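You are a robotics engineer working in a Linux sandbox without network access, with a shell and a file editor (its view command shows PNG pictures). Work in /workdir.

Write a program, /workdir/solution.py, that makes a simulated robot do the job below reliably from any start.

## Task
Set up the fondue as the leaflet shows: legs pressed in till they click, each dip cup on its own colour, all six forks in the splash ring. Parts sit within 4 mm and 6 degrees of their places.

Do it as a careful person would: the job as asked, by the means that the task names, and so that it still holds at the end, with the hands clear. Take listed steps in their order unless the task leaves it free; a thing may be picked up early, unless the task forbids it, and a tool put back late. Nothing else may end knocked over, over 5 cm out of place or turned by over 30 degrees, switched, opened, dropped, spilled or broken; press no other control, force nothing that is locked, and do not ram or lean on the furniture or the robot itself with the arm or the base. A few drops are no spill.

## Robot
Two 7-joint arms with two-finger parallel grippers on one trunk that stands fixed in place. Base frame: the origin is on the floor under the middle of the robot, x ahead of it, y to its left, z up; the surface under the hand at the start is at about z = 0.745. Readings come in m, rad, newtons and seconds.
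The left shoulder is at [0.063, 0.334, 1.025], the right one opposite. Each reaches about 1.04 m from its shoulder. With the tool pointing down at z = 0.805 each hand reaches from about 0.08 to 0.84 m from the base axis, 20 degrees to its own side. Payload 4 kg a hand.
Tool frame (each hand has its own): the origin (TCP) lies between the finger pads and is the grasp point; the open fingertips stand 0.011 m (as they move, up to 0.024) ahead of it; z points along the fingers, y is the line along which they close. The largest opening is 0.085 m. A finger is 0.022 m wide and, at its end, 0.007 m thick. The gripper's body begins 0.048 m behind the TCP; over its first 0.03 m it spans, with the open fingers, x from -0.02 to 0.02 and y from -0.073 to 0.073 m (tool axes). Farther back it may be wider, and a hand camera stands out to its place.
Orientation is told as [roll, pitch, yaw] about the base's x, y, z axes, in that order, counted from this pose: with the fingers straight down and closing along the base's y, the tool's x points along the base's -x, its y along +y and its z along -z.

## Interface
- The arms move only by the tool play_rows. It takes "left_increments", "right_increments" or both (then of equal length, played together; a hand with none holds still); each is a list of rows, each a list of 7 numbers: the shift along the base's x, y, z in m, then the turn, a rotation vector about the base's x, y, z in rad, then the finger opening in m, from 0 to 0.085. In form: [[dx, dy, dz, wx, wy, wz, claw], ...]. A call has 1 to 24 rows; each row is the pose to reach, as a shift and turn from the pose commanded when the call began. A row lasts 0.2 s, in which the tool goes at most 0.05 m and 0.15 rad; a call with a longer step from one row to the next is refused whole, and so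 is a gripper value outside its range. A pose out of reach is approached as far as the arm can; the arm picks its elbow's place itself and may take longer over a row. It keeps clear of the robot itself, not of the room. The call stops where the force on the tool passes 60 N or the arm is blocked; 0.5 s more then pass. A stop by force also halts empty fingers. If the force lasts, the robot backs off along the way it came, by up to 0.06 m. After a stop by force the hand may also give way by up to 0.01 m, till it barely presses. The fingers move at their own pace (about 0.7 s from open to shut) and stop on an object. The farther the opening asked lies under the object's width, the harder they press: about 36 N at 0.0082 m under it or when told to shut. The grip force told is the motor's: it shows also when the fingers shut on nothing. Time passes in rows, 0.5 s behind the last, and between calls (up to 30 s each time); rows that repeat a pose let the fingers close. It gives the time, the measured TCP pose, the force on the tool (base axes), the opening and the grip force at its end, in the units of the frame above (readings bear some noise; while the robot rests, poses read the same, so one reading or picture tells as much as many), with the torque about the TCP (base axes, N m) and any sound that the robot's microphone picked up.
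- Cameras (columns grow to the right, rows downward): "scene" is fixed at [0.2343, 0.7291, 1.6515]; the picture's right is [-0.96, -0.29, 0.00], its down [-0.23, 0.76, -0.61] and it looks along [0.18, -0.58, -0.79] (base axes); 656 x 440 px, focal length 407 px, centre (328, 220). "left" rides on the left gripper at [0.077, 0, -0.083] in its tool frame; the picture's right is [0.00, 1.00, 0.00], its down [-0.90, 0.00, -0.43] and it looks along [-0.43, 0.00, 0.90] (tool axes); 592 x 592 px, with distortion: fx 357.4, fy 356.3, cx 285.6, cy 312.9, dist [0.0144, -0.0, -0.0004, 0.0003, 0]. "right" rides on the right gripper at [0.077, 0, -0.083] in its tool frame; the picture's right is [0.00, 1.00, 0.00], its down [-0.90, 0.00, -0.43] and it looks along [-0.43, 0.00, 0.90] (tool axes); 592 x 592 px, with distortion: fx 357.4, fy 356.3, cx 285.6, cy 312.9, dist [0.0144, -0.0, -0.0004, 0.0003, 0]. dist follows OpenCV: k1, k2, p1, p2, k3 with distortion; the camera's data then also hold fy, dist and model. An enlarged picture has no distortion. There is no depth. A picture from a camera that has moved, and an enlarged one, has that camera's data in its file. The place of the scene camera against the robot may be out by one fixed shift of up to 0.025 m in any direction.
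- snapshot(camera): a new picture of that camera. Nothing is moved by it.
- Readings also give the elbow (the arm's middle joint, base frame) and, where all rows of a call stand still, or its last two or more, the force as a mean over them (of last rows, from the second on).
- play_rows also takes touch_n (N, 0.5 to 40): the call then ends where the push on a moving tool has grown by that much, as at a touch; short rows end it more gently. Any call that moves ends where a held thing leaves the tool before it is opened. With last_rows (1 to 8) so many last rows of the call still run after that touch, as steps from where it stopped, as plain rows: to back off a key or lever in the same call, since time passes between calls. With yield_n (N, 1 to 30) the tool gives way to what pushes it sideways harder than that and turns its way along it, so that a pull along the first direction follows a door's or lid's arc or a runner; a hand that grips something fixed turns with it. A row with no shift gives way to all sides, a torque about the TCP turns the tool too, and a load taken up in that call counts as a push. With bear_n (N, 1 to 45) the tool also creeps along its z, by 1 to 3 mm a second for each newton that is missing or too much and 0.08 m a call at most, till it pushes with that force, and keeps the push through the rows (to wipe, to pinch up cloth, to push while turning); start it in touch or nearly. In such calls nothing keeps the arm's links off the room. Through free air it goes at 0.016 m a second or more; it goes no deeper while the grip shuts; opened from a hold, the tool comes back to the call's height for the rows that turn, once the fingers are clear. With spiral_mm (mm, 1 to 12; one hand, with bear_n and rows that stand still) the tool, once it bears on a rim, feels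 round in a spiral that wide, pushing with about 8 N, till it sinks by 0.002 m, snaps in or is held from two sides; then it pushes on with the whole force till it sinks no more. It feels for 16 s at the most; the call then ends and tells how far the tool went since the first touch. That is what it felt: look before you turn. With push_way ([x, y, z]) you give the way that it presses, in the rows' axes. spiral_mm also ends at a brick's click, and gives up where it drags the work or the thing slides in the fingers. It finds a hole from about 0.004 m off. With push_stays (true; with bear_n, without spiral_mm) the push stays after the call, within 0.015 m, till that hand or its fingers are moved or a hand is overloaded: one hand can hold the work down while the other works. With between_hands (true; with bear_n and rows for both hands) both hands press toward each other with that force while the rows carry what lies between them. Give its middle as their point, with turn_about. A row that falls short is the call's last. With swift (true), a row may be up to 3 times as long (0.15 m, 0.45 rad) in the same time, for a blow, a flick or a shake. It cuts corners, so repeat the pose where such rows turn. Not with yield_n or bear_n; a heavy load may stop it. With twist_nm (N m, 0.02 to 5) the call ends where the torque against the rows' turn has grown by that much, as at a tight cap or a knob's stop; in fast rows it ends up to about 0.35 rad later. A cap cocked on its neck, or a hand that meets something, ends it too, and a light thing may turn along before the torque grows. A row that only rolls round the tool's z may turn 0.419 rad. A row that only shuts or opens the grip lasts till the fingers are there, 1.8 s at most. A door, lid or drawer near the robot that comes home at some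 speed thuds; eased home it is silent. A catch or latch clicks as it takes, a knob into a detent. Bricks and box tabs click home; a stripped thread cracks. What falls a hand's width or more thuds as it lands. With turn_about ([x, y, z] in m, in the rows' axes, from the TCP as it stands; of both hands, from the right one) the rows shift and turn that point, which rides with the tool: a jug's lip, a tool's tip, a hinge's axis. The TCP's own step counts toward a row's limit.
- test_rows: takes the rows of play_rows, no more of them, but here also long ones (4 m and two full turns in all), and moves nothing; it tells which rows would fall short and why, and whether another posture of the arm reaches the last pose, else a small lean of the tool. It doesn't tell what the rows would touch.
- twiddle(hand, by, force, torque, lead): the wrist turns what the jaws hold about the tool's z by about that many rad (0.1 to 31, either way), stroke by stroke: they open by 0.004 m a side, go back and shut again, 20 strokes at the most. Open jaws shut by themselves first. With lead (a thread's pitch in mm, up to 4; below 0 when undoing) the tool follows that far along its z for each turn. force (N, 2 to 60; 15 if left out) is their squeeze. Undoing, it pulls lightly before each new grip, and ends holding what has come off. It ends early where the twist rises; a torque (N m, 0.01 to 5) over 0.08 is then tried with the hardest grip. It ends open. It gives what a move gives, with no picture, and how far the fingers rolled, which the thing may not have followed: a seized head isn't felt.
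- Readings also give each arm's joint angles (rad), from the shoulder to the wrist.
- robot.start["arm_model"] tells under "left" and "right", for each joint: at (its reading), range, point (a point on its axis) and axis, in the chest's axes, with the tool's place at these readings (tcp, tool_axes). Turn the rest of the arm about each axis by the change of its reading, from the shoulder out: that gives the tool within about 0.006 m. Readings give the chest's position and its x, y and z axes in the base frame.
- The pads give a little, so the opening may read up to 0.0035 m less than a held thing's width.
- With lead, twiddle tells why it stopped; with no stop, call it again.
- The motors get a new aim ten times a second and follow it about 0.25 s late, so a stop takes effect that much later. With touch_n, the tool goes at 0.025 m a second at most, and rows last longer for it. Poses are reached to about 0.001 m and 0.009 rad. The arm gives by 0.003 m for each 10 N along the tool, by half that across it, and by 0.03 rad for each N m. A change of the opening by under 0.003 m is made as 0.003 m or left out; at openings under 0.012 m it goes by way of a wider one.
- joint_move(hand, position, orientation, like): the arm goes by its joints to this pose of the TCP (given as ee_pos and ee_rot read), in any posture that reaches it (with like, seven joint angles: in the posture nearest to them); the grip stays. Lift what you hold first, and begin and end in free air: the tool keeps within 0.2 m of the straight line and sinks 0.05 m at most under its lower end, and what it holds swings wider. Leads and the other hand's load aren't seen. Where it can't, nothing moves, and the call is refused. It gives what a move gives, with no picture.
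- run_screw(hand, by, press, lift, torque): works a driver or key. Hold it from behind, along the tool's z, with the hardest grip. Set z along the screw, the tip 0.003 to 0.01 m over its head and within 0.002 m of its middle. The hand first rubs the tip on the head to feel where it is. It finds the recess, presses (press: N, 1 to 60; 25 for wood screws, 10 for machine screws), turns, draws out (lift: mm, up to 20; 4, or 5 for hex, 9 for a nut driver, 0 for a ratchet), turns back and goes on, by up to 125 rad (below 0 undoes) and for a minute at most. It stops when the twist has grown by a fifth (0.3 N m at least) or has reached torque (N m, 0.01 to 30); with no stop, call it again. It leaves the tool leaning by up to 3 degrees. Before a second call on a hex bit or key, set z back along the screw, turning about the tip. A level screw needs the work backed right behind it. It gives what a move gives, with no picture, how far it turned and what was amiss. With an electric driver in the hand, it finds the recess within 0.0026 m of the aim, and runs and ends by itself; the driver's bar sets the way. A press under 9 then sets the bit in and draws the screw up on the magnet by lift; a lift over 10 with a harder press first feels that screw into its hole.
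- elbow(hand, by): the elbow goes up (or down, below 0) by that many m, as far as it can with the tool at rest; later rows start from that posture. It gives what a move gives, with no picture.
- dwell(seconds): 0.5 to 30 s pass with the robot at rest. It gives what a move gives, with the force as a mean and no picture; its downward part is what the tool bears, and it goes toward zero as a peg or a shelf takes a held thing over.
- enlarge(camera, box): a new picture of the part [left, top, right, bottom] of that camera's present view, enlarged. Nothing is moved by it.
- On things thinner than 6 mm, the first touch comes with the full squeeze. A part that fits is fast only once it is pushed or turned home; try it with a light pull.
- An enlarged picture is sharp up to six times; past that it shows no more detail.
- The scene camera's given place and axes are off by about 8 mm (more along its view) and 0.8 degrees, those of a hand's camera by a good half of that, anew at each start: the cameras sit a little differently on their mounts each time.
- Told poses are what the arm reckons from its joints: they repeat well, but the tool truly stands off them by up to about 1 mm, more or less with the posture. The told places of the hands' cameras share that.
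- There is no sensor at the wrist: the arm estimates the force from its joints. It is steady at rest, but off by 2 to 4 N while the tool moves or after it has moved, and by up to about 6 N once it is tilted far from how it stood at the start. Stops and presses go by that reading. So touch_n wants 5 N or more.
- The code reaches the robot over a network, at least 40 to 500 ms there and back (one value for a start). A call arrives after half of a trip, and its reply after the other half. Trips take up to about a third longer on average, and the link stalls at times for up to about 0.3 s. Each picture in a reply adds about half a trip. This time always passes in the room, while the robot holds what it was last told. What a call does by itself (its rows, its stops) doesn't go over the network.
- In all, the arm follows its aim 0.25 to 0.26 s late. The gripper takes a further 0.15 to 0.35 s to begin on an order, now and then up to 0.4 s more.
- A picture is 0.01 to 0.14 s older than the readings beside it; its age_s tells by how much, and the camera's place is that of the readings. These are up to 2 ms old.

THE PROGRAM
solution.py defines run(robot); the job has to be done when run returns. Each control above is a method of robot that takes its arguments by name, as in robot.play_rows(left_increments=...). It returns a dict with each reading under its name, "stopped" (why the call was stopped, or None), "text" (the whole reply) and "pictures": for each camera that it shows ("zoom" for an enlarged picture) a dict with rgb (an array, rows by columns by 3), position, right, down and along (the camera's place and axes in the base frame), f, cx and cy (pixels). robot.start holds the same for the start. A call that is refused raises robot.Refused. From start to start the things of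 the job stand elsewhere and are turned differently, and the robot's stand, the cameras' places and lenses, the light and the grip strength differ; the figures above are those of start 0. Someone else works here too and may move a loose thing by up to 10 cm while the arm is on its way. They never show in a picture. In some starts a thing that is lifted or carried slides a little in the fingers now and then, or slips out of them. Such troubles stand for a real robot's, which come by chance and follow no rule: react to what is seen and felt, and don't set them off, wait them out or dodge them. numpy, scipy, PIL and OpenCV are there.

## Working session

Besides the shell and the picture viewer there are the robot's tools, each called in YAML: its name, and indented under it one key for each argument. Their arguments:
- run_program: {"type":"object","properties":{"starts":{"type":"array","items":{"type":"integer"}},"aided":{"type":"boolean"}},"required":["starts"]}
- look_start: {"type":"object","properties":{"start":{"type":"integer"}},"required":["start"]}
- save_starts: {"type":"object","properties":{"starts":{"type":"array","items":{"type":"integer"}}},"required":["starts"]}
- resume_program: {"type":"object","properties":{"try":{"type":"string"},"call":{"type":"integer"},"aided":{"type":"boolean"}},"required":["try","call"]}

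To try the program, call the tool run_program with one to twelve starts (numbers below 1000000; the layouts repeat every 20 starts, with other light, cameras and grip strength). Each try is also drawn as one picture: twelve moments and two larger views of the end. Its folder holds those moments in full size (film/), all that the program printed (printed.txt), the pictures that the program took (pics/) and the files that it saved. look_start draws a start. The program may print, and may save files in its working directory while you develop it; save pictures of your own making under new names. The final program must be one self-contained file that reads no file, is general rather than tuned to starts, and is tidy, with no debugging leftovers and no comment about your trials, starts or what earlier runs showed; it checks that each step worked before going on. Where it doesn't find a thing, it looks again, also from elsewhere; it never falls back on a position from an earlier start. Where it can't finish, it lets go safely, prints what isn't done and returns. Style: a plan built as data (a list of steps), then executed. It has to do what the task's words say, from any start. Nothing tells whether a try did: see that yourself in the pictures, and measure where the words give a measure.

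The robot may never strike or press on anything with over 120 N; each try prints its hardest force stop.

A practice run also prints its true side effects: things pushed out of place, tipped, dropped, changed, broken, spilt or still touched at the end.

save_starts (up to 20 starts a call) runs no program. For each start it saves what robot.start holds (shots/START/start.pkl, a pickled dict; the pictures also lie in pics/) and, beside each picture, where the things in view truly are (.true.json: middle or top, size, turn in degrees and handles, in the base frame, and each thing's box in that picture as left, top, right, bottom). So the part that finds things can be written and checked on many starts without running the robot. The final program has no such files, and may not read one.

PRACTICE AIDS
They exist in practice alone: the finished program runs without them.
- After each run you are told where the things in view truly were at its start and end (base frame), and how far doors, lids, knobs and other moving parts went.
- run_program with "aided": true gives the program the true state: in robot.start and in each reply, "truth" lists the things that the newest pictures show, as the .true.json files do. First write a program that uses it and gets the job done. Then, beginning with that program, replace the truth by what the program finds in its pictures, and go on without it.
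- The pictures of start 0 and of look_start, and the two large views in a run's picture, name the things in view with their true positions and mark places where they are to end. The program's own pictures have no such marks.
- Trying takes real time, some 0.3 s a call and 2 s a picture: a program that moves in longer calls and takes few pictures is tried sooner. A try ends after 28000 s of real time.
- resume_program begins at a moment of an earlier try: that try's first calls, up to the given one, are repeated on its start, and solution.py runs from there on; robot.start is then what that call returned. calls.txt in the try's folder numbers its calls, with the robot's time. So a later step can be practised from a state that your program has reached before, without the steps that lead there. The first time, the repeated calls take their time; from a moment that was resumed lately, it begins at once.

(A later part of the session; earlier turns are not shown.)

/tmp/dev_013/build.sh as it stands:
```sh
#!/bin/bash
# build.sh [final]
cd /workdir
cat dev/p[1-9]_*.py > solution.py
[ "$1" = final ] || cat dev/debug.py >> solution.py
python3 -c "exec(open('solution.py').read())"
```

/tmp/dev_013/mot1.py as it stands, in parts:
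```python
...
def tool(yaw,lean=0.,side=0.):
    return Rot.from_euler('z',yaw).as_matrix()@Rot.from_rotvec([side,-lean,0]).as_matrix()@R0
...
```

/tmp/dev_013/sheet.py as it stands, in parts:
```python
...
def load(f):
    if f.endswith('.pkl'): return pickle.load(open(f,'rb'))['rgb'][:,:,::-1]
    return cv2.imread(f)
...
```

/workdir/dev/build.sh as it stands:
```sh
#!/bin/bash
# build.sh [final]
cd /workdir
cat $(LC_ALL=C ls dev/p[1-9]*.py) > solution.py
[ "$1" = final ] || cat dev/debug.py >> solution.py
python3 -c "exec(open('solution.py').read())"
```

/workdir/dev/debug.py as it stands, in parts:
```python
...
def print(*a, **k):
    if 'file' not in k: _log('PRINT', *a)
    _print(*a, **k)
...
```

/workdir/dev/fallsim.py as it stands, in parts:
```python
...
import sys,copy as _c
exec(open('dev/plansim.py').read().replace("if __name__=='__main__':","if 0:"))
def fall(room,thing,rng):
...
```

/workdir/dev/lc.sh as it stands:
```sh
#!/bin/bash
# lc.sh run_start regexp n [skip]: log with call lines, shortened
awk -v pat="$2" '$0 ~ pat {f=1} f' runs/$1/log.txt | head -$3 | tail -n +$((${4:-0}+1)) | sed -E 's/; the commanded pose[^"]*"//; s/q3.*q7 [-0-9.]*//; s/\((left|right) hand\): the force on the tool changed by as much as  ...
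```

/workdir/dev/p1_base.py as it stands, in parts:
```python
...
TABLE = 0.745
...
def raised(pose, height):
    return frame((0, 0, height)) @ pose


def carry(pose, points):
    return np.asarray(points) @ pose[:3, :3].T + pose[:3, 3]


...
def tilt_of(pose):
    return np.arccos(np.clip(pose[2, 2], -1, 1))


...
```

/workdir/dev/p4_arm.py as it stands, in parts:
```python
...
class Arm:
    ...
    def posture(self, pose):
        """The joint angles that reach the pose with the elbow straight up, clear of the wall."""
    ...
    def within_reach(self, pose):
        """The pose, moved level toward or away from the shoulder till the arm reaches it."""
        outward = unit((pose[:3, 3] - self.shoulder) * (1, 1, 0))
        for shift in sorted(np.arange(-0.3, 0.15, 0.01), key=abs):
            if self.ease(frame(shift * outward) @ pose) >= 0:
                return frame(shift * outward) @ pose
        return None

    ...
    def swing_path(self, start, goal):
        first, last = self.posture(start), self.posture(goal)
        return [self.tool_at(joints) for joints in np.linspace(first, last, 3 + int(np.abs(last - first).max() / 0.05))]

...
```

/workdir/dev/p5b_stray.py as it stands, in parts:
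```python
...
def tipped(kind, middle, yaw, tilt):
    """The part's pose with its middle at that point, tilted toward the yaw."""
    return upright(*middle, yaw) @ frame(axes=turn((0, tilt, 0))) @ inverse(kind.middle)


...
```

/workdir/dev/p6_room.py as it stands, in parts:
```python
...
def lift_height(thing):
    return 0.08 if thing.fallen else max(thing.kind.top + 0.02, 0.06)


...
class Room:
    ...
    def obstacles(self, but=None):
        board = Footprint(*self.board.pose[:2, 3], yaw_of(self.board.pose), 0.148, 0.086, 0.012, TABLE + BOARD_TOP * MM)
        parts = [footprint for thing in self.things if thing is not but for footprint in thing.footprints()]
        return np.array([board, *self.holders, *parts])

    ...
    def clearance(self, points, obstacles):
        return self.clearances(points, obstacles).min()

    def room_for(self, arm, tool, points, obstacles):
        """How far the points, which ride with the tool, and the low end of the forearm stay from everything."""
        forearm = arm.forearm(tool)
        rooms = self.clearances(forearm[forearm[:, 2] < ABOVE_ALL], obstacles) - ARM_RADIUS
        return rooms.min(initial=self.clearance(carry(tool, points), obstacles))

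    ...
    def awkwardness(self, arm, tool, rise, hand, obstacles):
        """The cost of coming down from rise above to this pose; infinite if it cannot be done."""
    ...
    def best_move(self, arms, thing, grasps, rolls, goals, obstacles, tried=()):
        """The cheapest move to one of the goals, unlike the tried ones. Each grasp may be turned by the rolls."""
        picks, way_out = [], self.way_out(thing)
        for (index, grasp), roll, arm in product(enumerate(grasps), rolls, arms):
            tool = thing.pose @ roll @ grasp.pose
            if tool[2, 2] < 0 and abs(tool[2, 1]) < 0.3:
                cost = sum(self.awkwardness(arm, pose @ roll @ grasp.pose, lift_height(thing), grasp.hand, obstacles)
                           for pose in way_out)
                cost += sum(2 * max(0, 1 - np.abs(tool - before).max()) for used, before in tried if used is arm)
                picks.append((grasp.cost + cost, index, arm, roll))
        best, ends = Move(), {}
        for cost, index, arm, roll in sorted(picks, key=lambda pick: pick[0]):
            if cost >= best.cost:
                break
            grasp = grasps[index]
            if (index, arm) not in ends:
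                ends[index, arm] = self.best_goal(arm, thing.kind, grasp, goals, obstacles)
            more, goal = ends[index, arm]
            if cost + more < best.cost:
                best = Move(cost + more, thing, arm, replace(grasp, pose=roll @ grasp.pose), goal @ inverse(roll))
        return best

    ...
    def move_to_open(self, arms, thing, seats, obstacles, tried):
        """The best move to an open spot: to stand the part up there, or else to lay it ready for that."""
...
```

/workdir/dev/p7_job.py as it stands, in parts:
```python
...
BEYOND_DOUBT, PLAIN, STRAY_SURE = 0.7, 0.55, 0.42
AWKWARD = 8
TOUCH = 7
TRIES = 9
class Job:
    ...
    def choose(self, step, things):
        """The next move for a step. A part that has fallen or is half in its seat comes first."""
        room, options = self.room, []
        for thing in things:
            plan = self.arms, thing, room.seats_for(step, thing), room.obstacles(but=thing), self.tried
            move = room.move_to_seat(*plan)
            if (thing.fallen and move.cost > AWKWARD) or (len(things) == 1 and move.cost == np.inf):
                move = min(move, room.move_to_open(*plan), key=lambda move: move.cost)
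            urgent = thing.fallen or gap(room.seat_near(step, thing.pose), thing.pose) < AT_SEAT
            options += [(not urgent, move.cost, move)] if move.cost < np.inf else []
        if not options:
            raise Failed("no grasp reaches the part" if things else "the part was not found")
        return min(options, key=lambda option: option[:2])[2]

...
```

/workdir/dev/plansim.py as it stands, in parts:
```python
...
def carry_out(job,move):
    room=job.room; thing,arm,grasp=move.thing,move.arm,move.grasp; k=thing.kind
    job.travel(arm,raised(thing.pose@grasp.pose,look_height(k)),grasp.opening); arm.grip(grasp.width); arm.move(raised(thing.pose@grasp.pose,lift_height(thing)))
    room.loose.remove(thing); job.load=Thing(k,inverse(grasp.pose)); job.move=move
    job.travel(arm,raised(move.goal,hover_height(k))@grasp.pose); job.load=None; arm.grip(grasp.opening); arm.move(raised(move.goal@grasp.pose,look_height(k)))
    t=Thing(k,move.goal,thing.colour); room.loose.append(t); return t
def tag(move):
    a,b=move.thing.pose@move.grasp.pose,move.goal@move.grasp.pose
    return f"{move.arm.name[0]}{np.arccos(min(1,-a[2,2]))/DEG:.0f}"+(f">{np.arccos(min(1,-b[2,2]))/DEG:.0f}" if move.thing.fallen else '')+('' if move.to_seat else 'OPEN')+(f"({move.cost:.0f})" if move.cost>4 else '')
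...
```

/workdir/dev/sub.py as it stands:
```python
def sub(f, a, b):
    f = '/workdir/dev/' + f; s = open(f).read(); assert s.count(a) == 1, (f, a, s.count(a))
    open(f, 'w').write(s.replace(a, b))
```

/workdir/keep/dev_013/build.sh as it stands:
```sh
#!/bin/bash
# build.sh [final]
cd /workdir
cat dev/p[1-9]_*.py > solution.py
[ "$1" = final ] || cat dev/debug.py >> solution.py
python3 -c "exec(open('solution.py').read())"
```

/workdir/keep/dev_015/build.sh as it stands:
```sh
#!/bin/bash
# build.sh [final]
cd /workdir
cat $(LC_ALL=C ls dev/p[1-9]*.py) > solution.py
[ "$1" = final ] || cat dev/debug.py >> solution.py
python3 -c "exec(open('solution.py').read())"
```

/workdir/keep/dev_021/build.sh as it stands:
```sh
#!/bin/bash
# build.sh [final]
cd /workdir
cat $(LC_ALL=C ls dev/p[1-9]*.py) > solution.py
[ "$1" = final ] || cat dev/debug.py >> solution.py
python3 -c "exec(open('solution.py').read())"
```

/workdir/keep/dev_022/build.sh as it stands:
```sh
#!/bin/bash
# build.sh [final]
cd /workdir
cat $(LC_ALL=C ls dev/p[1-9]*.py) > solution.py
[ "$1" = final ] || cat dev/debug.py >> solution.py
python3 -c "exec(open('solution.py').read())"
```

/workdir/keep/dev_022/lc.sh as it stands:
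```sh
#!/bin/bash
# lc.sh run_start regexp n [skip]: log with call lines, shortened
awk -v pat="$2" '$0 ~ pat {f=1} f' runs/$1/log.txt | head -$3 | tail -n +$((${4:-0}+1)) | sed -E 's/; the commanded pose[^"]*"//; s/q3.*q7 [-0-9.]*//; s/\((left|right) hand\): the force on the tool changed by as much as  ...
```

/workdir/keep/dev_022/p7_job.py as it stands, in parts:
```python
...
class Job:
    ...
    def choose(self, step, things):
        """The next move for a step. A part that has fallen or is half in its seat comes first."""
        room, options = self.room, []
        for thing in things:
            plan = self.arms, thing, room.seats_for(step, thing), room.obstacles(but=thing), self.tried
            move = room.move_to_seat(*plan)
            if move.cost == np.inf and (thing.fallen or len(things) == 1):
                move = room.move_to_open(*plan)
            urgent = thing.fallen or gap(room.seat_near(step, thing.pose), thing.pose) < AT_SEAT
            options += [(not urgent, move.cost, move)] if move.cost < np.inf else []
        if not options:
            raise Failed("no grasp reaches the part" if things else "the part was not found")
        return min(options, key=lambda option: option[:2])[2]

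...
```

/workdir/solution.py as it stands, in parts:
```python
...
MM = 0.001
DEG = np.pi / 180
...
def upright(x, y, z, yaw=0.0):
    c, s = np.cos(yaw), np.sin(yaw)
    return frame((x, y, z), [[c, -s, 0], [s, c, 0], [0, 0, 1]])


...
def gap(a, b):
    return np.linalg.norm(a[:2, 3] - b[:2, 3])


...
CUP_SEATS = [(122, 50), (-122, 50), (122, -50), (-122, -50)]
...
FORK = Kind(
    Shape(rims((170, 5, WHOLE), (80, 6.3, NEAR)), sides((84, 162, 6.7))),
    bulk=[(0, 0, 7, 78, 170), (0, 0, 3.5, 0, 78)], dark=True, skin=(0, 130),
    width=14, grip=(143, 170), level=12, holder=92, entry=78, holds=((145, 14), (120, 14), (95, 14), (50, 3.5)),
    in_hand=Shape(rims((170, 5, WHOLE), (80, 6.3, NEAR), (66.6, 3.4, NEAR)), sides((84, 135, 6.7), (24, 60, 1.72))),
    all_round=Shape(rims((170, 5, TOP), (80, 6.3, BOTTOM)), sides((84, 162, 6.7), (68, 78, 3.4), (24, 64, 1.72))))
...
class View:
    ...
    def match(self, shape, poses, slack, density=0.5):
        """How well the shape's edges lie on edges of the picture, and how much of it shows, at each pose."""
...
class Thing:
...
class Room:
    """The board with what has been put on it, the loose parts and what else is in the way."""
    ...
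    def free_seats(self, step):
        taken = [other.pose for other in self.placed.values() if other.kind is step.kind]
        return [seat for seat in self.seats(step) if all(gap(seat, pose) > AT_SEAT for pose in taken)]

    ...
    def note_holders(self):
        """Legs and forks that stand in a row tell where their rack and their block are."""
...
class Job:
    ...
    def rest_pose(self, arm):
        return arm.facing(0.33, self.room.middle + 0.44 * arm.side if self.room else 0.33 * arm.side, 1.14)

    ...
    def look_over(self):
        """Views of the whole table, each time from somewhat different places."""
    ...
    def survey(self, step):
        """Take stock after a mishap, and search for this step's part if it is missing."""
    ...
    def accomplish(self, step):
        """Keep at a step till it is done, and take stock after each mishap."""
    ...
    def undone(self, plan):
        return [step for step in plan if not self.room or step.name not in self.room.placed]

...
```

```bash
cd /workdir && (python3 dev/fallsim.py leg,fork $(seq 0 5) > /tmp/f0 2>&1 &) ; ls dev; for p in "4 283" "7 403" "13 471"; do set -- $p; grep -E "^ *$2[ :]" runs/022_start$1/calls.txt | cut -c1-120; grep -E 'error|cal |leaflet' runs/022_start$1/log.txt | cut -c1-70; grep -E "STEP (white|blue|yellow|green)" runs/022_start$1/log.txt | sed -E 's/.*STEP (\w+).*seat (\[[^]]*\]).*/\1 \2/' | tr '\n' ' '; echo; grep -E 'let go' runs/022_start$1/log.txt | awk -v c=$2 '{n=substr($2,2)+0} n<c' | tail -n +10 | cut -c1-70; done; head -3 runs/022_start4/calls.txt
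```

```text
build.sh
crop.py
cuphand.py
debug.py
det.py
drops.py
fallsim.py
geo0.py
lc.sh
lg.sh
meas.py
mot0.py
mot1.py
mount0.pkl
movesim.py
p1_base.py
p2_parts.py
p3_see.py
p4_arm.py
p5_find.py
p5b_stray.py
p6_room.py
p7_job.py
plansim.py
potfloor.py
pothand.py
shapefit.py
sheet.py
slips.py
stack.py
stats.py
stats2.py
strays.py
sub.py
told.py
told2.py
tv.py
vis0.py
x_survey.py
283 557.8 s snapshot
  33.9 c18 cal [459.9  99.6 745. ] yaw -86.1 tilt 0.0 [array([ 0.5, -0
  33.9 c18 error [0. 0. 0.]
  60.4 c31 cal [459.5  99.9 745. ] yaw -86.1 tilt 0.0 [array([ 0.2, -0
  60.4 c31 error [ 0.4 -0.4  0. ]
  60.4 c31 leaflet [733.3  80.1 745. ] yaw 0.0 tilt 0.0 0.89 1.0s
white [517.8 -18.5 753. ] blue [502.3 225.1 753. ] yellow [418.2 -25.7 753. ] green [401.9 217.7 753. ] 
 368.1 c203    let go at [459.5  99.4 822.1] yaw -86.0 tilt 0.1 level 
 405.0 c219    let go at [460.3  99.7 827.8] yaw -66.2 tilt 0.4 level 
 474.3 c244    let go at [460.5  99.7 904.8] yaw -26.3 tilt 0.2 level 
403 838.7 s snapshot
  48.1 c18 cal [482.1 -58.8 745. ] yaw -93.6 tilt 0.0 [array([-3.1,  5
  48.1 c18 error [0. 0. 0.]
  75.4 c31 cal [482.1 -58.6 745. ] yaw -93.6 tilt 0.0 [array([  1.9,  
  75.4 c31 error [-0.  -0.2  0. ]
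  75.4 c31 leaflet [741.1 -92.3 745. ] yaw -2.6 tilt 0.0 0.93 1.1s
white [ 524.1 -183.5  753. ] blue [540.2  60.4 753. ] yellow [ 425.2 -176.8  753. ] green [440.2  66.3 753. ] 
 384.1 c198    let go at [482.9 -58.8 821.5] yaw -93.5 tilt 0.1 level 
 414.1 c214    let go at [482.1 -58.  826.2] yaw -73.9 tilt 0.2 level 
 475.1 c239    let go at [482.  -58.2 904.7] yaw -33.5 tilt 0.2 level 
 559.6 c284    let go at [485.7 -13.  844. ] yaw 56.4 tilt 0.2 level 9
 676.0 c337    let go at [ 698.9 -553.9  751. ] yaw 56.5 tilt 89.8 lev
 744.7 c363    let go at [444.5 -31.6 844.1] yaw 72.0 tilt 0.3 level 9
471 886.3 s snapshot
  34.1 c18 cal [407.1 -54.6 745. ] yaw -85.2 tilt 0.0 [array([-5. , -0
  34.1 c18 error [0. 0. 0.]
  57.5 c31 cal [406.9 -54.9 745. ] yaw -85.3 tilt 0.0 [array([ 1.2, -1
  57.5 c31 error [0.2 0.3 0. ]
  57.5 c31 leaflet [ 693.1 -138.6  745. ] yaw -2.0 tilt 0.0 0.93 1.1s
white [ 467.6 -171.8  753. ] blue [447.7  71.1 753. ] yellow [ 368.1 -180.8  753. ] green [347.7  62.3 753. ] 
 344.5 c200    let go at [407.7 -54.2 822.1] yaw -85.3 tilt 0.1 level 
 377.7 c216    let go at [407.8 -54.4 827.3] yaw -65.6 tilt 0.2 level 
 554.1 c297    let go at [407.5 -55.  904.8] yaw -145.3 tilt 0.2 level
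 666.4 c350    let go at [403.7  -7.7 843.9] yaw 139.6 tilt 0.2 level 
 739.6 c392    let go at [365.1 -33.8 843.6] yaw 124.4 tilt 0.3 level 
 816.9 c433    let go at [445.3 -27.5 843.9] yaw 139.4 tilt 0.2 level 
1 1.1 s play_rows
2 5.2 s joint_move
3 6.1 s play_rows
```

```bash
cd /workdir && cat > dev/mkresume.py <<'E'
"""mkresume.py RUN_startS CALL [nforks]: append a harness that takes up the fork steps from that moment."""
import sys,re,pickle,numpy as np
run,call=sys.argv[1],int(sys.argv[2]); more=int(sys.argv[3]) if len(sys.argv)>3 else 1
L=[l for l in open(f'runs/{run}/log.txt') if re.match(r' *[\d.]+ c(\d+)',l) and int(re.match(r' *[\d.]+ c(\d+)',l)[1])<=call]
nums=lambda s:[float(x) for x in re.findall(r'-?\d+\.?\d*',s)]
pose=lambda l:nums(re.search(r'\[[^]]*\] yaw \S+',l)[0])
board=pose([l for l in L if ' cal ' in l][0]); leaf=pose([l for l in L if ' leaflet ' in l][0]); err=nums([l for l in L if ' error ' in l][1].split('error')[1])
cups={l.split()[3]:nums(l.split('seat')[1])[:2] for l in L if re.search('STEP \w+ dip',l)}
stock=[nums(x)[:2] for x in re.findall(r'FOR\([^)]*\)',[l for l in L if 'STOCK' in l][0])]
forks=[pose(l) for l in L if 'let go' in l and 840<pose(l)[2]<847]
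mounts=[pickle.load(open(f'runs/{run}/v{n:03d}.pkl','rb'))[2].tolist() for n in (8,20)]
open('solution.py','a').write(f'''
def _up(x,y,z,yaw=0): return upright(x*MM,y*MM,z*MM,yaw*DEG)
def _execute(s,plan):
    for a,m in zip(s.arms,{mounts}): a.mount=np.array(m)
    s.arms[1].error=MM*np.array({err}); s.arms[1].aim=s.arms[1].pose
    room=s.room=Room(_up(*{board})); room.leaflet=_up(*{leaf})
    for c,p in {cups}.items(): room.seat_colours[min(CUP_SEATS,key=lambda q:gap(room.board.pose@_up(*q,0),_up(*p,0)))]=c
    for st in plan[:12]: room.placed[st.name]=Thing(st.kind,room.free_seats(st)[0],st.colour)
    for st,p in zip(plan[12:],{forks}): room.placed[st.name]=Thing(FORK,_up(*p))
    room.loose=[Thing(FORK,_up(*p,757)) for p in {stock}]; room.note_holders()
    s.busy=max(s.arms,key=lambda a:np.linalg.norm(a.pose[:3,3]-s.rest_pose(a)[:3,3]))
    todo=s.undone(plan)[:{more}]; s.survey(todo[0])
    for st in todo: s.accomplish(st)
    s.look_over()
Job.execute=_execute
''')
E
dev/build.sh; python3 dev/mkresume.py 022_start4 283 && tail -14 solution.py | cut -c1-200; cat /tmp/f0 | cut -c1-300
```

```text
def _up(x,y,z,yaw=0): return upright(x*MM,y*MM,z*MM,yaw*DEG)
def _execute(s,plan):
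    for a,m in zip(s.arms,[[[0.0004191975180634253, -0.9043061770250533, -0.4268842494960125, 0.07679846894654], [0.9999999121331415, 0.00038022442290720684, 0.00017653072707192225, 0.0004924117544379
    s.arms[1].error=MM*np.array([0.4, -0.4, 0.0]); s.arms[1].aim=s.arms[1].pose
    room=s.room=Room(_up(*[459.9, 99.6, 745.0, -86.1])); room.leaflet=_up(*[733.3, 80.1, 745.0, 0.0])
    for c,p in {'white': [517.8, -18.5], 'blue': [502.3, 225.1], 'yellow': [418.2, -25.7], 'green': [401.9, 217.7]}.items(): room.seat_colours[min(CUP_SEATS,key=lambda q:gap(room.board.pose@_up(*q,0),
    for st in plan[:12]: room.placed[st.name]=Thing(st.kind,room.free_seats(st)[0],st.colour)
    for st,p in zip(plan[12:],[]): room.placed[st.name]=Thing(FORK,_up(*p))
    room.loose=[Thing(FORK,_up(*p,757)) for p in [[515.0, -270.0], [565.0, -273.0], [519.0, -180.0], [569.0, -183.0], [517.0, -225.0], [567.0, -228.0]]]; room.note_holders()
    s.busy=max(s.arms,key=lambda a:np.linalg.norm(a.pose[:3,3]-s.rest_pose(a)[:3,3]))
    todo=s.undone(plan)[:1]; s.survey(todo[0])
    for st in todo: s.accomplish(st)
    s.look_over()
Job.execute=_execute
0 16s le:l30>15OPEN(6)+l45>45[1s] le:l0>0OPEN(10)+l45>45[1s] le:l30>60(6)[0s] fo:r0>0OPEN(13)+r45>45[1s] fo:r0>0OPEN(4)+r45>45[1s] fo:r0>0OPEN(11)+r45>45(5)[2s] fo:r0>0OPEN(10)+r45>45(5)[2s] fo:r0>0OPEN(7)+r45>45(5)[2s] 
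    FAIL fork 6 ['r0>0OPEN(8)'] there is no free way for the hand at [ 377.  -271.   751.3] tilt 90 yaw 135 clear 7 board [397.   9.] [1s]
   /workdir/dev/mkresume.py:8: SyntaxWarning: invalid escape sequence '\w'
  cups={l.split()[3]:nums(l.split('seat')[1])[:2] for l in L if re.search('STEP \w+ dip',l)}
```

resume_program:
  try: "022_start4"
  call: 283
  aided: true

```text
start 4: the program ran to its end; ended at 701 s after 61 calls; force stops 0; side effects: none; picture: runs/023_start4/film.png
truly, at the start (base frame, m): fondue board middle [0.459, 0.1, 0.755], turned -86.0 degrees; burner cup middle [0.354, 0.406, 0.762], turned 37.0 degrees; flame regulator middle [0.451, 0.325, 0.756], turned -122.0 degrees; pot ring middle [0.362, 0.566, 0.751], turned -5.0 degrees; fondue pot middle [0.378, -0.335, 0.787], turned -78.0 degrees; splash ring middle [0.58, 0.478, 0.756], turned 49.0 degrees; fondue fork middle [0.518, -0.181, 0.842], turned -93.0 degrees; fondue fork middle [0.516, -0.225, 0.842], turned -93.0 degrees; fondue fork middle [0.514, -0.27, 0.842], turned -93.0 degrees; fondue fork middle [0.568, -0.183, 0.842], turned -93.0 degrees; fondue fork middle [0.566, -0.228, 0.842], turned -93.0 degrees; fondue fork middle [0.564, -0.273, 0.842], turned -93.0 degrees; green dip cup middle [0.294, 0.059, 0.765], turned 25.0 degrees; yellow dip cup middle [0.615, 0.157, 0.765], turned -88.0 degrees; blue dip cup middle [0.654, -0.064, 0.765], turned -163.0 degrees; white dip cup middle [0.657, -0.227, 0.765], turned -62.0 degrees
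truly, at the end (base frame, m): fondue board middle [0.46, 0.099, 0.755], turned -86.0 degrees; pot ring middle [0.472, 0.1, 0.827], turned -86.0 degrees; fondue pot middle [0.476, 0.063, 0.869], turned -66.0 degrees; splash ring middle [0.46, 0.1, 0.916], turned 34.0 degrees; fondue fork middle [0.518, -0.181, 0.842], turned -93.0 degrees; fondue fork middle [0.516, -0.226, 0.842], turned -93.0 degrees; fondue fork middle [0.514, -0.27, 0.842], turned -93.0 degrees; fondue fork middle [0.458, 0.146, 0.928], turned -2.0 degrees; fondue fork middle [0.566, -0.228, 0.842], turned -93.0 degrees; fondue fork middle [0.564, -0.273, 0.842], turned -93.0 degrees; green dip cup middle [0.401, 0.217, 0.773], turned 59.0 degrees; yellow dip cup middle [0.419, -0.026, 0.773], turned -55.0 degrees; blue dip cup middle [0.501, 0.225, 0.773], turned -160.0 degrees; white dip cup middle [0.518, -0.019, 0.773], turned 107.0 degrees; stand leg middle [0.417, 0.163, 0.793], turned -107.0 degrees; stand leg middle [0.426, 0.031, 0.793], turned -122.0 degrees
Not done: fork 2, fork 3, fork 4, fork 5, fork 6
```

```bash
cd /workdir && dev/lc.sh 023_start4 'STEP fork' 22 0 170; cat /tmp/f0 | cut -c1-300; dev/build.sh; python3 dev/mkresume.py 022_start7 403 2>/dev/null
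```

```text
 624.8 c26 STEP fork 1 0.7s [ 549.9 -201.2 784.2] yaw 44.5 tilt 30.2 right cost 3.1 lean 15->15 w 14 seat [457. 145.4 843.5] yaw 108.9 tilt 0.0
 624.8 c27 . r [ 599.5 -197.3 1020.9] F [0.8, 2.0, -0.6] w 28.5 
 628.9 c28 . joint r [ 604.7 -146.9 990.8] F [2.3, 1.4, -0.6] w 28.5 
 632.8 c29 . r {'touch_n': 7} [ 604.3 -147.2 923.8] F [0.4, 1.6, -0.6] w 28.5 
 636.3 c30 . r [ 604.4 -147.2 924.3] F [0.4, 1.4, -0.5] w 13.3 
 637.9 c31 . r [ 565.2 -186.3 944.3] F [1.7, -0.4, -1.9] w 13.3 
 641.0 c32 . r [ 564.6 -186.2 1024.1] F [-0.1, -1.5, -1.2] w 13.3 
 642.5 c33 . r [ 565. -186.2 1125.2] F [0.6, 0.2, -1.7] w 13.3 
 643.9 c34 . joint r [ 458.2 141.9 1125.1] F [1.0, -0.8, 0.2] w 13.3 
 646.5 c35 . r [ 458. 142.1 1106.8] F [1.3, 1.2, -0.6] w 13.3 
 647.4 c37 load 0.90 0.90 slid [-0.5 0.3 -0.1] turned deg [0. 0.5 0.1] foot [ 0.8 0.2 -0.5] [13, 14]
 647.4 c37 host 0.66 [460.5 99.5 904.9] yaw -86.3 tilt 0.0 [13]
 647.4 c38 . r [ 458.7 141.4 1089.3] F [2.1, -0.3, -1.9] w 13.3 
 649.5 c39 . r {'touch_n': 7} [ 459.4 141.4 1003. ] F [1.4, 0.5, -0.2] w 13.3 ["stopped in row 19 ]
 654.2 c39 let go at [457.5 144.8 843.6] yaw 108.9 tilt 0.2 level 98.6
 654.2 c40 . r [ 459.4 141.4 1002.9] F [1.5, 1.1, -0.8] w 28.1 
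 655.5 c41 . r [ 459.4 141.1 1069.4] F [1.5, -0.6, -1.4] w 28.1 
 657.1 c42 inspect FORK True sure 0.90 off [ 0.6 -0.3 -0.5] tilt 0.5 [15]
 657.1 c43 . r [ 459.4 141.2 1069.7] F [1.2, -0.8, -1.0] w 85.1 
 659.3 c44 . joint r [ 435.2 67.7 1080.4] F [1.3, 2.2, -0.8] w 85.1 
 671.5 c46 . joint r [ 587.9 27.9 1059.5] F [1.5, 1.1, 0.6] w 85.1 
 674.3 c48 . joint r [ 665.5 -155.5 1070.2] F [0.7, 1.4, -0.5] w 85.1 
0 16s le:l30>15OPEN(6)+l45>45[1s] le:l0>0OPEN(10)+l45>45[1s] le:l30>60(6)[0s] fo:r0>0OPEN(13)+r45>45[1s] fo:r0>0OPEN(4)+r45>45[1s] fo:r0>0OPEN(11)+r45>45(5)[2s] fo:r0>0OPEN(10)+r45>45(5)[2s] fo:r0>0OPEN(7)+r45>45(5)[2s] 
    FAIL fork 6 ['r0>0OPEN(8)'] there is no free way for the hand at [ 377.  -271.   751.3] tilt 90 yaw 135 clear 7 board [397.   9.] [1s]
   
1 14s le:l30>60(5)[0s] le:l45>45[0s] le:l30>60(6)[0s] fo:r0>0OPEN(14)+r45>45(5)[2s] fo:r0>0OPEN(11)+r45>45(10)[2s] fo:l0>0OPEN(7)+l45>45[2s] 
    FAIL fork 4 [] no grasp reaches the part at [ 450.18 -236.07  751.3 ] tilt 90 yaw 114 clear 2 board [378. 148.] [2s]
    fo:r45>45[0s] fo:r45>45OPEN(13)+r45>45(5)[1s]
2 18s le:l30>60[0s] le:l0>0OPEN(7)+l45>45[1s] 
    FAIL leg 3 ['l20>15OPEN(8)', 'l0>0OPEN', 'l0>0OPEN', 'l0>0OPEN'] loops at [501.  349.  751.9] tilt 90 yaw 0 clear 17 board [481.  89.] [3s]
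    fo:r0>0OPEN(6)+r45>45[1s] fo:r0>0OPEN(7)+r45>45[1s] fo:r0>0OPEN(6)+r45>45[1s] fo:r0>0OPEN(4)+r45>45[1s] 
    FAIL fork 5 [] no grasp reaches the part at [ 528.36 -315.09  751.3 ] tilt 90 yaw 176 clear 28 board [481.  89.] [2s]
    
    FAIL fork 6 [] no grasp reaches the part at [ 603.37 -304.95  751.3 ] tilt 90 yaw -138 clear 0 board [481.  89.] [2s]
   
3 15s le:l0>0OPEN(7)+l45>45[1s] le:l45>45(7)[0s] 
    FAIL leg 3 [] no grasp reaches the part at [856.61 328.81 751.9 ] tilt 90 yaw -174 clear 5 board [444.  78.] [2s]
    
    FAIL fork 1 [] no grasp reaches the part at [ 516.64 -149.26  751.3 ] tilt 90 yaw -127 clear 2 board [444.  78.] [2s]
    fo:r45>45(5)[0s] fo:r0>0OPEN(4)+r45>45[1s] fo:r45>45(8)[1s] fo:r0>0OPEN+r45>45[2s] fo:r0>0OPEN+r45>45[1s]
4 16s 
    FAIL leg 1 ['l25>15OPEN(12)', 'l0>0OPEN(5)', 'l0>0OPEN(4)', 'l0>0OPEN(4)'] loops at [419.  380.  751.9] tilt 90 yaw 180 clear 4 board [459. 100.] [3s]
    le:l30>60(4)[0s] le:l0>0OPEN(7)+l45>45[1s] fo:r0>0OPEN(7)+r45>45[1s] fo:r0>0OPEN(9)+r45>45(6)[1s] fo:r0>0OPEN(8)+r45>45[1s] fo:r45>45[0s] fo:r0>0OPEN+r45>45[1s] fo:r0>0OPEN(9)+r45>45(8)[1s]
5 14s le:l45>45[0s] le:l15>15OPEN(12)+l30>60[1s] le:l30>60[0s] fo:r0>0OPEN(6)+r45>45[1s] fo:r0>0OPEN(8)+r45>45(5)[1s] fo:r0>0OPEN(5)+r45>45[1s] 
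    FAIL fork 4 [] no grasp reaches the part at [496.95 -89.02 751.3 ] tilt 90 yaw 114 clear 28 board [397. 142.] [2s]
    fo:r0>0OPEN(4)+r45>45[1s] fo:r0>0OPEN(8)+r45>45(4)[1s]
[(('for', 'FAIL'), 6), (('for', 'ok'), 30), (('leg', 'FAIL'), 3), (('leg', 'ok'), 15)]
```

resume_program:
  try: "022_start7"
  call: 403
  aided: true

```text
start 7: the program ran to its end; ended at 986 s after 61 calls; force stops 0; side effects: none; picture: runs/024_start7/film.png
truly, at the start (base frame, m): fondue board middle [0.482, -0.059, 0.755], turned -94.0 degrees; burner cup middle [0.34, 0.162, 0.762], turned 24.0 degrees; flame regulator middle [0.451, 0.165, 0.756], turned -106.0 degrees; pot ring middle [0.369, 0.329, 0.751], turned -21.0 degrees; fondue pot middle [0.371, -0.379, 0.787], turned -92.0 degrees; splash ring middle [0.637, 0.342, 0.756], turned -71.0 degrees; fondue fork middle [0.495, -0.342, 0.842], turned -85.0 degrees; fondue fork middle [0.499, -0.387, 0.842], turned -85.0 degrees; fondue fork middle [0.502, -0.431, 0.842], turned -85.0 degrees; fondue fork middle [0.545, -0.338, 0.842], turned -85.0 degrees; fondue fork middle [0.549, -0.383, 0.842], turned -85.0 degrees; fondue fork middle [0.552, -0.428, 0.842], turned -85.0 degrees; green dip cup middle [0.674, -0.153, 0.765], turned 142.0 degrees; yellow dip cup middle [0.742, 0.178, 0.765], turned 67.0 degrees; blue dip cup middle [0.678, -0.001, 0.765], turned 158.0 degrees; white dip cup middle [0.664, -0.312, 0.765], turned -151.0 degrees
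truly, at the end (base frame, m): fondue board middle [0.482, -0.059, 0.755], turned -94.0 degrees; burner cup middle [0.482, -0.06, 0.77], turned 20.0 degrees; flame regulator middle [0.483, -0.06, 0.79], turned -124.0 degrees; pot ring middle [0.496, -0.06, 0.827], turned -94.0 degrees; fondue pot middle [0.493, -0.096, 0.869], turned -74.0 degrees; splash ring middle [0.482, -0.059, 0.916], turned -93.0 degrees; fondue fork middle [0.524, -0.038, 0.928], turned -173.0 degrees; fondue fork middle [0.499, -0.387, 0.842], turned -85.0 degrees; fondue fork middle [0.486, -0.014, 0.928], turned -29.0 degrees; fondue fork middle [0.545, -0.338, 0.842], turned -86.0 degrees; fondue fork middle [0.549, -0.383, 0.842], turned -86.0 degrees; fondue fork middle [0.444, -0.034, 0.928], turned -153.0 degrees; green dip cup middle [0.44, 0.066, 0.773], turned 109.0 degrees; yellow dip cup middle [0.425, -0.178, 0.773], turned 33.0 degrees; blue dip cup middle [0.54, 0.06, 0.773], turned 169.0 degrees; white dip cup middle [0.524, -0.184, 0.773], turned -139.0 degrees
Not done: fork 4, fork 5, fork 6
```

```bash
cd /workdir && cat > /tmp/e.py <<'E'
import sys; sys.path.insert(0,'dev')
from sub import sub
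sub('p7_job.py','''            if (thing.fallen and move.cost > AWKWARD) or (len(things) == 1 and move.cost == np.inf):
                move = min(move, room.move_to_open(*plan), key=lambda move: move.cost)
''','''            if move.cost == np.inf and (thing.fallen or len(things) == 1):
                move = room.move_to_open(*plan)
''')
sub('p7_job.py','''AWKWARD = 8
''','')
sub('p6_room.py','''            if tool[2, 2] < 0 and abs(tool[2, 1]) < 0.3:
                cost = sum(self.awkwardness(arm, pose @ roll @ grasp.pose, lift_height(thing), grasp.hand, obstacles)
                           for pose in way_out)
                cost += sum(2 * max(0, 1 - np.abs(tool - before).max()) for used, before in tried if used is arm)
                picks.append((grasp.cost + cost, index, arm, roll))
''','''            if tool[2, 2] < 0 and abs(tool[2, 1]) < 0.3:
                cost = sum(self.awkwardness(arm, pose @ roll @ grasp.pose, lift_height(thing), grasp.hand, obstacles)
                           for pose in way_out)
                repeats = sum(max(0, 1 - np.abs(tool - before).max()) for used, before in tried if used is arm)
                picks += [(grasp.cost + cost + 2 * repeats, index, arm, roll)] if repeats < 1.9 else []
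''')
E
python3 /tmp/e.py; (python3 dev/fallsim.py leg,fork $(seq 0 9) > /tmp/f0 2>&1 & python3 dev/fallsim.py leg,fork $(seq 10 19) > /tmp/f1 2>&1; wait; grep -hE 'FAIL|ok' /tmp/f0 /tmp/f1 | cut -c1-200)
```

```text
    FAIL fork 6 ['r0>0OPEN(8)'] there is no free way for the hand at [ 377.  -271.   751.3] tilt 90 yaw 135 clear 7 board [397.   9.] [1s]
    FAIL fork 4 [] no grasp reaches the part at [ 450.18 -236.07  751.3 ] tilt 90 yaw 114 clear 2 board [378. 148.] [2s]
    FAIL leg 3 ['l20>15OPEN(8)', 'l0>0OPEN', 'l0>0OPEN', 'l0>0OPEN'] loops at [501.  349.  751.9] tilt 90 yaw 0 clear 17 board [481.  89.] [3s]
    FAIL fork 5 [] no grasp reaches the part at [ 528.36 -315.09  751.3 ] tilt 90 yaw 176 clear 28 board [481.  89.] [2s]
    FAIL fork 6 [] no grasp reaches the part at [ 603.37 -304.95  751.3 ] tilt 90 yaw -138 clear 0 board [481.  89.] [2s]
    FAIL leg 3 [] no grasp reaches the part at [856.61 328.81 751.9 ] tilt 90 yaw -174 clear 5 board [444.  78.] [2s]
    FAIL fork 1 [] no grasp reaches the part at [ 516.64 -149.26  751.3 ] tilt 90 yaw -127 clear 2 board [444.  78.] [2s]
    FAIL leg 1 ['l25>15OPEN(12)', 'l0>0OPEN(5)', 'l0>0OPEN(4)', 'l0>0OPEN(4)'] loops at [419.  380.  751.9] tilt 90 yaw 180 clear 4 board [459. 100.] [3s]
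    FAIL fork 4 [] no grasp reaches the part at [496.95 -89.02 751.3 ] tilt 90 yaw 114 clear 28 board [397. 142.] [2s]
    FAIL fork 5 [] no grasp reaches the part at [ 408.07 -159.79  751.3 ] tilt 90 yaw -84 clear 11 board [371. 133.] [2s]
    FAIL fork 3 [] no grasp reaches the part at [ 468.9  -468.55  751.3 ] tilt 90 yaw 145 clear 9 board [482. -59.] [2s]
    FAIL fork 5 [] no grasp reaches the part at [ 467.95 -305.37  751.3 ] tilt 90 yaw 14 clear 8 board [482. -59.] [2s]
[(('for', 'FAIL'), 9), (('for', 'ok'), 51), (('leg', 'FAIL'), 3), (('leg', 'ok'), 27)]
    FAIL leg 1 ['l20>15OPEN(8)', 'l0>0OPEN', 'l0>0OPEN', 'l0>0OPEN'] loops at [418.  253.  751.9] tilt 90 yaw 135 clear 8 board [518. -27.] [3s]
    FAIL fork 6 [] no grasp reaches the part at [ 536.3  -347.47  751.3 ] tilt 90 yaw -59 clear 10 board [518. -27.] [2s]
    FAIL fork 4 [] no grasp reaches the part at [ 558.16 -262.13  751.3 ] tilt 90 yaw -85 clear 38 board [559.  60.] [2s]
    FAIL fork 5 [] no grasp reaches the part at [ 740.84 -153.51  751.3 ] tilt 90 yaw -111 clear 3 board [559.  60.] [2s]
    FAIL fork 6 [] no grasp reaches the part at [ 746.69 -272.65  751.3 ] tilt 90 yaw -110 clear 26 board [559.  60.] [2s]
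    FAIL fork 2 [] no grasp reaches the part at [ 438.37 -345.97  751.3 ] tilt 90 yaw -100 clear 10 board [407. -55.] [2s]
    FAIL fork 4 [] no grasp reaches the part at [ 533.19 -208.    751.3 ] tilt 90 yaw 20 clear 3 board [407. -55.] [2s]
    FAIL fork 4 [] no grasp reaches the part at [ 457.64 -280.88  751.3 ] tilt 90 yaw -1 clear 9 board [410.  80.] [2s]
    FAIL fork 5 [] no grasp reaches the part at [ 616.   -268.38  751.3 ] tilt 90 yaw -23 clear 4 board [460.  80.] [2s]
    FAIL fork 1 [] no grasp reaches the part at [497.15 -52.18 751.3 ] tilt 90 yaw -4 clear 10 board [410. 130.] [2s]
    FAIL fork 6 [] no grasp reaches the part at [ 558.56 -218.82  751.3 ] tilt 90 yaw -116 clear 4 board [410. 130.] [2s]
    FAIL fork 4 [] no grasp reaches the part at [ 603.63 -259.55  751.3 ] tilt 90 yaw 90 clear 12 board [441.  35.] [2s]
    FAIL leg 3 ['l5>15OPEN(15)', 'l0>0OPEN(5)', 'l0>0OPEN', 'l0>0OPEN'] loops at [368.  259.  751.9] tilt 90 yaw -90 clear 3 board [388. -41.] [3s]
    FAIL fork 4 [] no grasp reaches the part at [ 473.8 -167.9  751.3] tilt 90 yaw 78 clear 26 board [432. 118.] [2s]
    FAIL fork 6 [] no grasp reaches the part at [ 770.46 -154.12  751.3 ] tilt 90 yaw -45 clear 5 board [432. 118.] [2s]
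[(('for', 'FAIL'), 13), (('for', 'ok'), 47), (('leg', 'FAIL'), 2), (('leg', 'ok'), 28)]
```

```bash
cd /workdir && python3 - <<'E'
s=open('dev/plansim.py').read()
s=s.replace("    t=Thing(k,move.goal,thing.colour); room.loose.append(t); return t","    t=Thing(k,move.goal,thing.colour)\n    if t.fallen: t.pose=tipped(k,t.middle,np.arctan2(t.pose[1,2],t.pose[0,2]),tilt_of(t.pose))\n    room.loose.append(t); return t")
open('dev/plansim.py','w').write(s)
E
(python3 dev/fallsim.py leg,fork 0 2 4 > /tmp/f0 2>&1 & python3 dev/fallsim.py leg,fork 10 18 > /tmp/f1 2>&1; wait; grep -hE 'FAIL|ok' /tmp/f0 /tmp/f1 | cut -c1-200)
```

```text
    FAIL fork 6 ['r0>0OPEN(8)'] there is no free way for the hand at [ 377.  -271.   751.3] tilt 90 yaw 135 clear 7 board [397.   9.] [1s]
    FAIL fork 5 [] no grasp reaches the part at [ 528.36 -315.09  751.3 ] tilt 90 yaw 176 clear 28 board [481.  89.] [2s]
    FAIL fork 6 [] no grasp reaches the part at [ 603.37 -304.95  751.3 ] tilt 90 yaw -138 clear 0 board [481.  89.] [2s]
[(('for', 'FAIL'), 3), (('for', 'ok'), 15), (('leg', 'ok'), 9)]
    FAIL fork 6 [] no grasp reaches the part at [ 536.3  -347.47  751.3 ] tilt 90 yaw -59 clear 10 board [518. -27.] [2s]
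[(('for', 'FAIL'), 1), (('for', 'ok'), 11), (('leg', 'ok'), 6)]
```

```bash
cd /workdir && cat > /tmp/t2.py <<'E'
import sys
sys.argv=['x','leg,fork','0']
src=open('dev/fallsim.py').read()
pre,post=src.split("res=Counter()")
exec(pre)
_route=Room.route
def route(self,arm,goal,points):
    try: return _route(self,arm,goal,points)
    except Failed:
        obs=self.obstacles(); ends=(arm.aim,goal)
        print(arm.name,'from',arm.aim[:3,3],arm.aim[:3,2],'to',goal[:3,3],goal[:3,2],arm.posture(arm.aim),arm.posture(goal))
        def room(poses): return min(self.room_for(arm,p,points,obs) for p in poses)
        def room0(poses): return min(self.clearance(carry(p,points),obs) for p in poses)
        for level in TABLE+np.arange(.1,.46,.04):
            tops=[arm.within_reach(raised(e,max(0,level-carry(e,points)[:,2].min()))) for e in ends]
            if all(t is not None for t in tops): print('%.2f'%level,[t[:3,3] for t in tops],np.array([[r(arm.swing_path(*tops)),*[r(np.linspace(e,t,8)) for e,t in zip(ends,tops)],*[r([e]) for e in ends]] for r in (room,room0)]).ravel()*1e3)
            else: print('%.2f'%level,[t is None for t in tops])
        raise
Room.route=route
exec("res=Counter()"+post)
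E
python3 /tmp/t2.py | cut -c1-220
```

```text
right from [ 0.35 -0.24  0.85] [ 0.5  -0.5  -0.71] to [ 0.45 -0.03  1.11] [-0.47  0.53 -0.71] [1.07 0.57 0.   2.41 1.14 0.84 0.21] [ 0.25  0.61  0.    1.09 -0.7   1.81  2.01]
0.84 [array([ 0.35, -0.24,  0.87]), array([ 0.45, -0.03,  1.11])] [-5.08 20.95 18.6  21.28 18.6  -5.08 29.85 18.6  29.85 18.6 ]
0.89 [array([ 0.35, -0.24,  0.91]), array([ 0.45, -0.03,  1.11])] [-2.87 21.28 18.6  21.28 18.6  -2.87 29.85 18.6  29.85 18.6 ]
0.93 [array([ 0.35, -0.24,  0.95]), array([ 0.45, -0.03,  1.11])] [-3.95 21.28 18.6  21.28 18.6  -3.95 29.85 18.6  29.85 18.6 ]
0.97 [array([ 0.35, -0.24,  0.99]), array([ 0.45, -0.03,  1.13])] [-5.3  21.28 18.6  21.28 18.6  -5.3  29.85 18.6  29.85 18.6 ]
1.00 [array([ 0.35, -0.24,  1.03]), array([ 0.45, -0.03,  1.17])] [ 4.78 21.28 18.6  21.28 18.6   4.78 29.85 18.6  29.85 18.6 ]
1.04 [False, True]
1.08 [False, True]
1.12 [False, True]
1.17 [False, True]
0 15s le:l30>15OPEN(6)+l45>45[1s] le:l0>0OPEN(10)+l45>45[1s] le:l30>60(6)[0s] fo:r0>0OPEN(13)+r45>45[1s] fo:r0>0OPEN(4)+r45>45[1s] fo:r0>0OPEN(11)+r45>45(5)[1s] fo:r0>0OPEN(10)+r45>45(5)[1s] fo:r0>0OPEN(7)+r45>45(5)[1s] 
    FAIL fork 6 ['r0>0OPEN(8)'] there is no free way for the hand at [ 377.  -271.   751.3] tilt 90 yaw 135 clear 7 board [397.   9.] [1s]
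   
[(('for', 'FAIL'), 1), (('for', 'ok'), 5), (('leg', 'ok'), 3)]
```

```bash
cd /workdir && cat > /tmp/e.py <<'E'
import sys; sys.path.insert(0,'dev')
from sub import sub
sub('p6_room.py','''                picks += [(grasp.cost + cost + 2 * repeats, index, arm, roll)] if repeats < 1.9 else []
''','''                if repeats < 1.9 or not thing.fallen:
                    picks.append((grasp.cost + cost + 2 * repeats, index, arm, roll))
''')
E
python3 /tmp/e.py; dev/build.sh; python3 dev/mkresume.py 022_start13 471 2>/dev/null
```

```text
(no output)
```

resume_program:
  try: "022_start13"
  call: 471
  aided: true

```text
start 13: the program ran to its end; ended at 1017 s after 61 calls; force stops 0; side effects: none; picture: runs/025_start13/film.png
truly, at the start (base frame, m): fondue board middle [0.407, -0.055, 0.755], turned -85.0 degrees; burner cup middle [0.288, 0.213, 0.762], turned -112.0 degrees; flame regulator middle [0.389, 0.167, 0.756], turned 102.0 degrees; pot ring middle [0.334, 0.388, 0.751], turned 112.0 degrees; fondue pot middle [0.332, -0.335, 0.787], turned 8.0 degrees; splash ring middle [0.555, 0.388, 0.756], turned 145.0 degrees; fondue fork middle [0.492, -0.28, 0.842], turned -90.0 degrees; fondue fork middle [0.492, -0.325, 0.842], turned -90.0 degrees; fondue fork middle [0.492, -0.37, 0.842], turned -90.0 degrees; fondue fork middle [0.542, -0.28, 0.842], turned -90.0 degrees; fondue fork middle [0.542, -0.325, 0.842], turned -90.0 degrees; fondue fork middle [0.542, -0.37, 0.842], turned -90.0 degrees; green dip cup middle [0.584, -0.203, 0.765], turned 5.0 degrees; yellow dip cup middle [0.586, -0.06, 0.765], turned -71.0 degrees; blue dip cup middle [0.717, 0.212, 0.765], turned 31.0 degrees; white dip cup middle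 [0.62, -0.303, 0.765], turned -19.0 degrees
truly, at the end (base frame, m): fondue board middle [0.407, -0.055, 0.755], turned -85.0 degrees; burner cup middle [0.407, -0.055, 0.77], turned -137.0 degrees; pot ring middle [0.4, -0.044, 0.827], turned 35.0 degrees; fondue pot middle [0.424, -0.092, 0.869], turned -66.0 degrees; splash ring middle [0.407, -0.055, 0.916], turned -25.0 degrees; fondue fork middle [0.403, -0.009, 0.928], turned 50.0 degrees; fondue fork middle [0.492, -0.325, 0.842], turned -90.0 degrees; fondue fork middle [0.492, -0.37, 0.842], turned -90.0 degrees; fondue fork middle [0.365, -0.035, 0.928], turned 9.0 degrees; fondue fork middle [0.369, -0.081, 0.928], turned 134.0 degrees; fondue fork middle [0.445, -0.029, 0.928], turned 33.0 degrees; green dip cup middle [0.347, 0.062, 0.773], turned 55.0 degrees; yellow dip cup middle [0.368, -0.181, 0.773], turned -121.0 degrees; blue dip cup middle [0.447, 0.07, 0.773], turned 12.0 degrees; white dip cup middle [0.467, -0.172, 0.773], turned 106.0 degrees; stand leg middle [0.483, -0.049, 0.793], turned -119.0 degrees
Not done: fork 5, fork 6
```

```bash
cd /workdir && dev/build.sh; python3 dev/mkresume.py 022_start3 483 2>/dev/null; grep -E "^483 " runs/022_start3/calls.txt
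```

```text
483 944.8 s snapshot
```

resume_program:
  try: "022_start3"
  call: 483
  aided: true

```text
start 3: the program ran to its end; ended at 1697 s after 314 calls; force stops 0; side effects: none; picture: runs/026_start3/film.png
truly, at the start (base frame, m): fondue board middle [0.444, 0.078, 0.755], turned -87.0 degrees; burner cup middle [0.323, 0.3, 0.762], turned -92.0 degrees; flame regulator middle [0.418, 0.319, 0.756], turned -163.0 degrees; pot ring middle [0.362, 0.532, 0.751], turned -176.0 degrees; fondue pot middle [0.394, -0.297, 0.787], turned -117.0 degrees; splash ring middle [0.549, 0.448, 0.756], turned 0.0 degrees; fondue fork middle [0.544, -0.183, 0.842], turned -93.0 degrees; fondue fork middle [0.541, -0.228, 0.842], turned -93.0 degrees; fondue fork middle [0.539, -0.273, 0.842], turned -93.0 degrees; fondue fork middle [0.594, -0.186, 0.842], turned -93.0 degrees; fondue fork middle [0.591, -0.231, 0.842], turned -93.0 degrees; fondue fork middle [0.589, -0.276, 0.842], turned -93.0 degrees; green dip cup middle [0.639, 0.025, 0.765], turned 48.0 degrees; yellow dip cup middle [0.654, -0.08, 0.765], turned -59.0 degrees; blue dip cup middle [0.631, 0.184, 0.765], turned -33.0 degrees; white dip cup middle [0.686, -0.257, 0.765], turned -173.0 degrees
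truly, at the end (base frame, m): fondue board middle [0.444, 0.078, 0.755], turned -87.0 degrees; burner cup middle [0.444, 0.078, 0.77], turned 84.0 degrees; flame regulator middle [0.445, 0.078, 0.79], turned 123.0 degrees; pot ring middle [0.439, 0.066, 0.827], turned 153.0 degrees; fondue pot middle [0.46, 0.041, 0.869], turned -67.0 degrees; splash ring middle [0.445, 0.078, 0.916], turned -27.0 degrees; fondue fork middle [0.407, 0.053, 0.928], turned -117.0 degrees; fondue fork middle [0.483, 0.103, 0.928], turned -15.0 degrees; fondue fork middle [0.593, -0.187, 0.842], turned -67.0 degrees; fondue fork middle [0.485, 0.338, 0.752], turned 0.0 degrees; green dip cup middle [0.387, 0.196, 0.773], turned 126.0 degrees; yellow dip cup middle [0.402, -0.048, 0.773], turned -100.0 degrees; blue dip cup middle [0.487, 0.202, 0.773], turned -29.0 degrees; white dip cup middle [0.501, -0.04, 0.773], turned -7.0 degrees; stand leg middle [0.41, 0.01, 0.793], turned -124.0 degrees; stand leg middle [0.402, 0.141, 0.793], turned -106.0 degrees
fork 5: there is no free way for the hand
fork 5: there is no free way for the hand
fork 5: there is no free way for the hand
fork 5: there is no free way for the hand
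fork 5: there is no free way for the hand
Stopped: gave up on the fork 5
Not done: fork 5, fork 6
```

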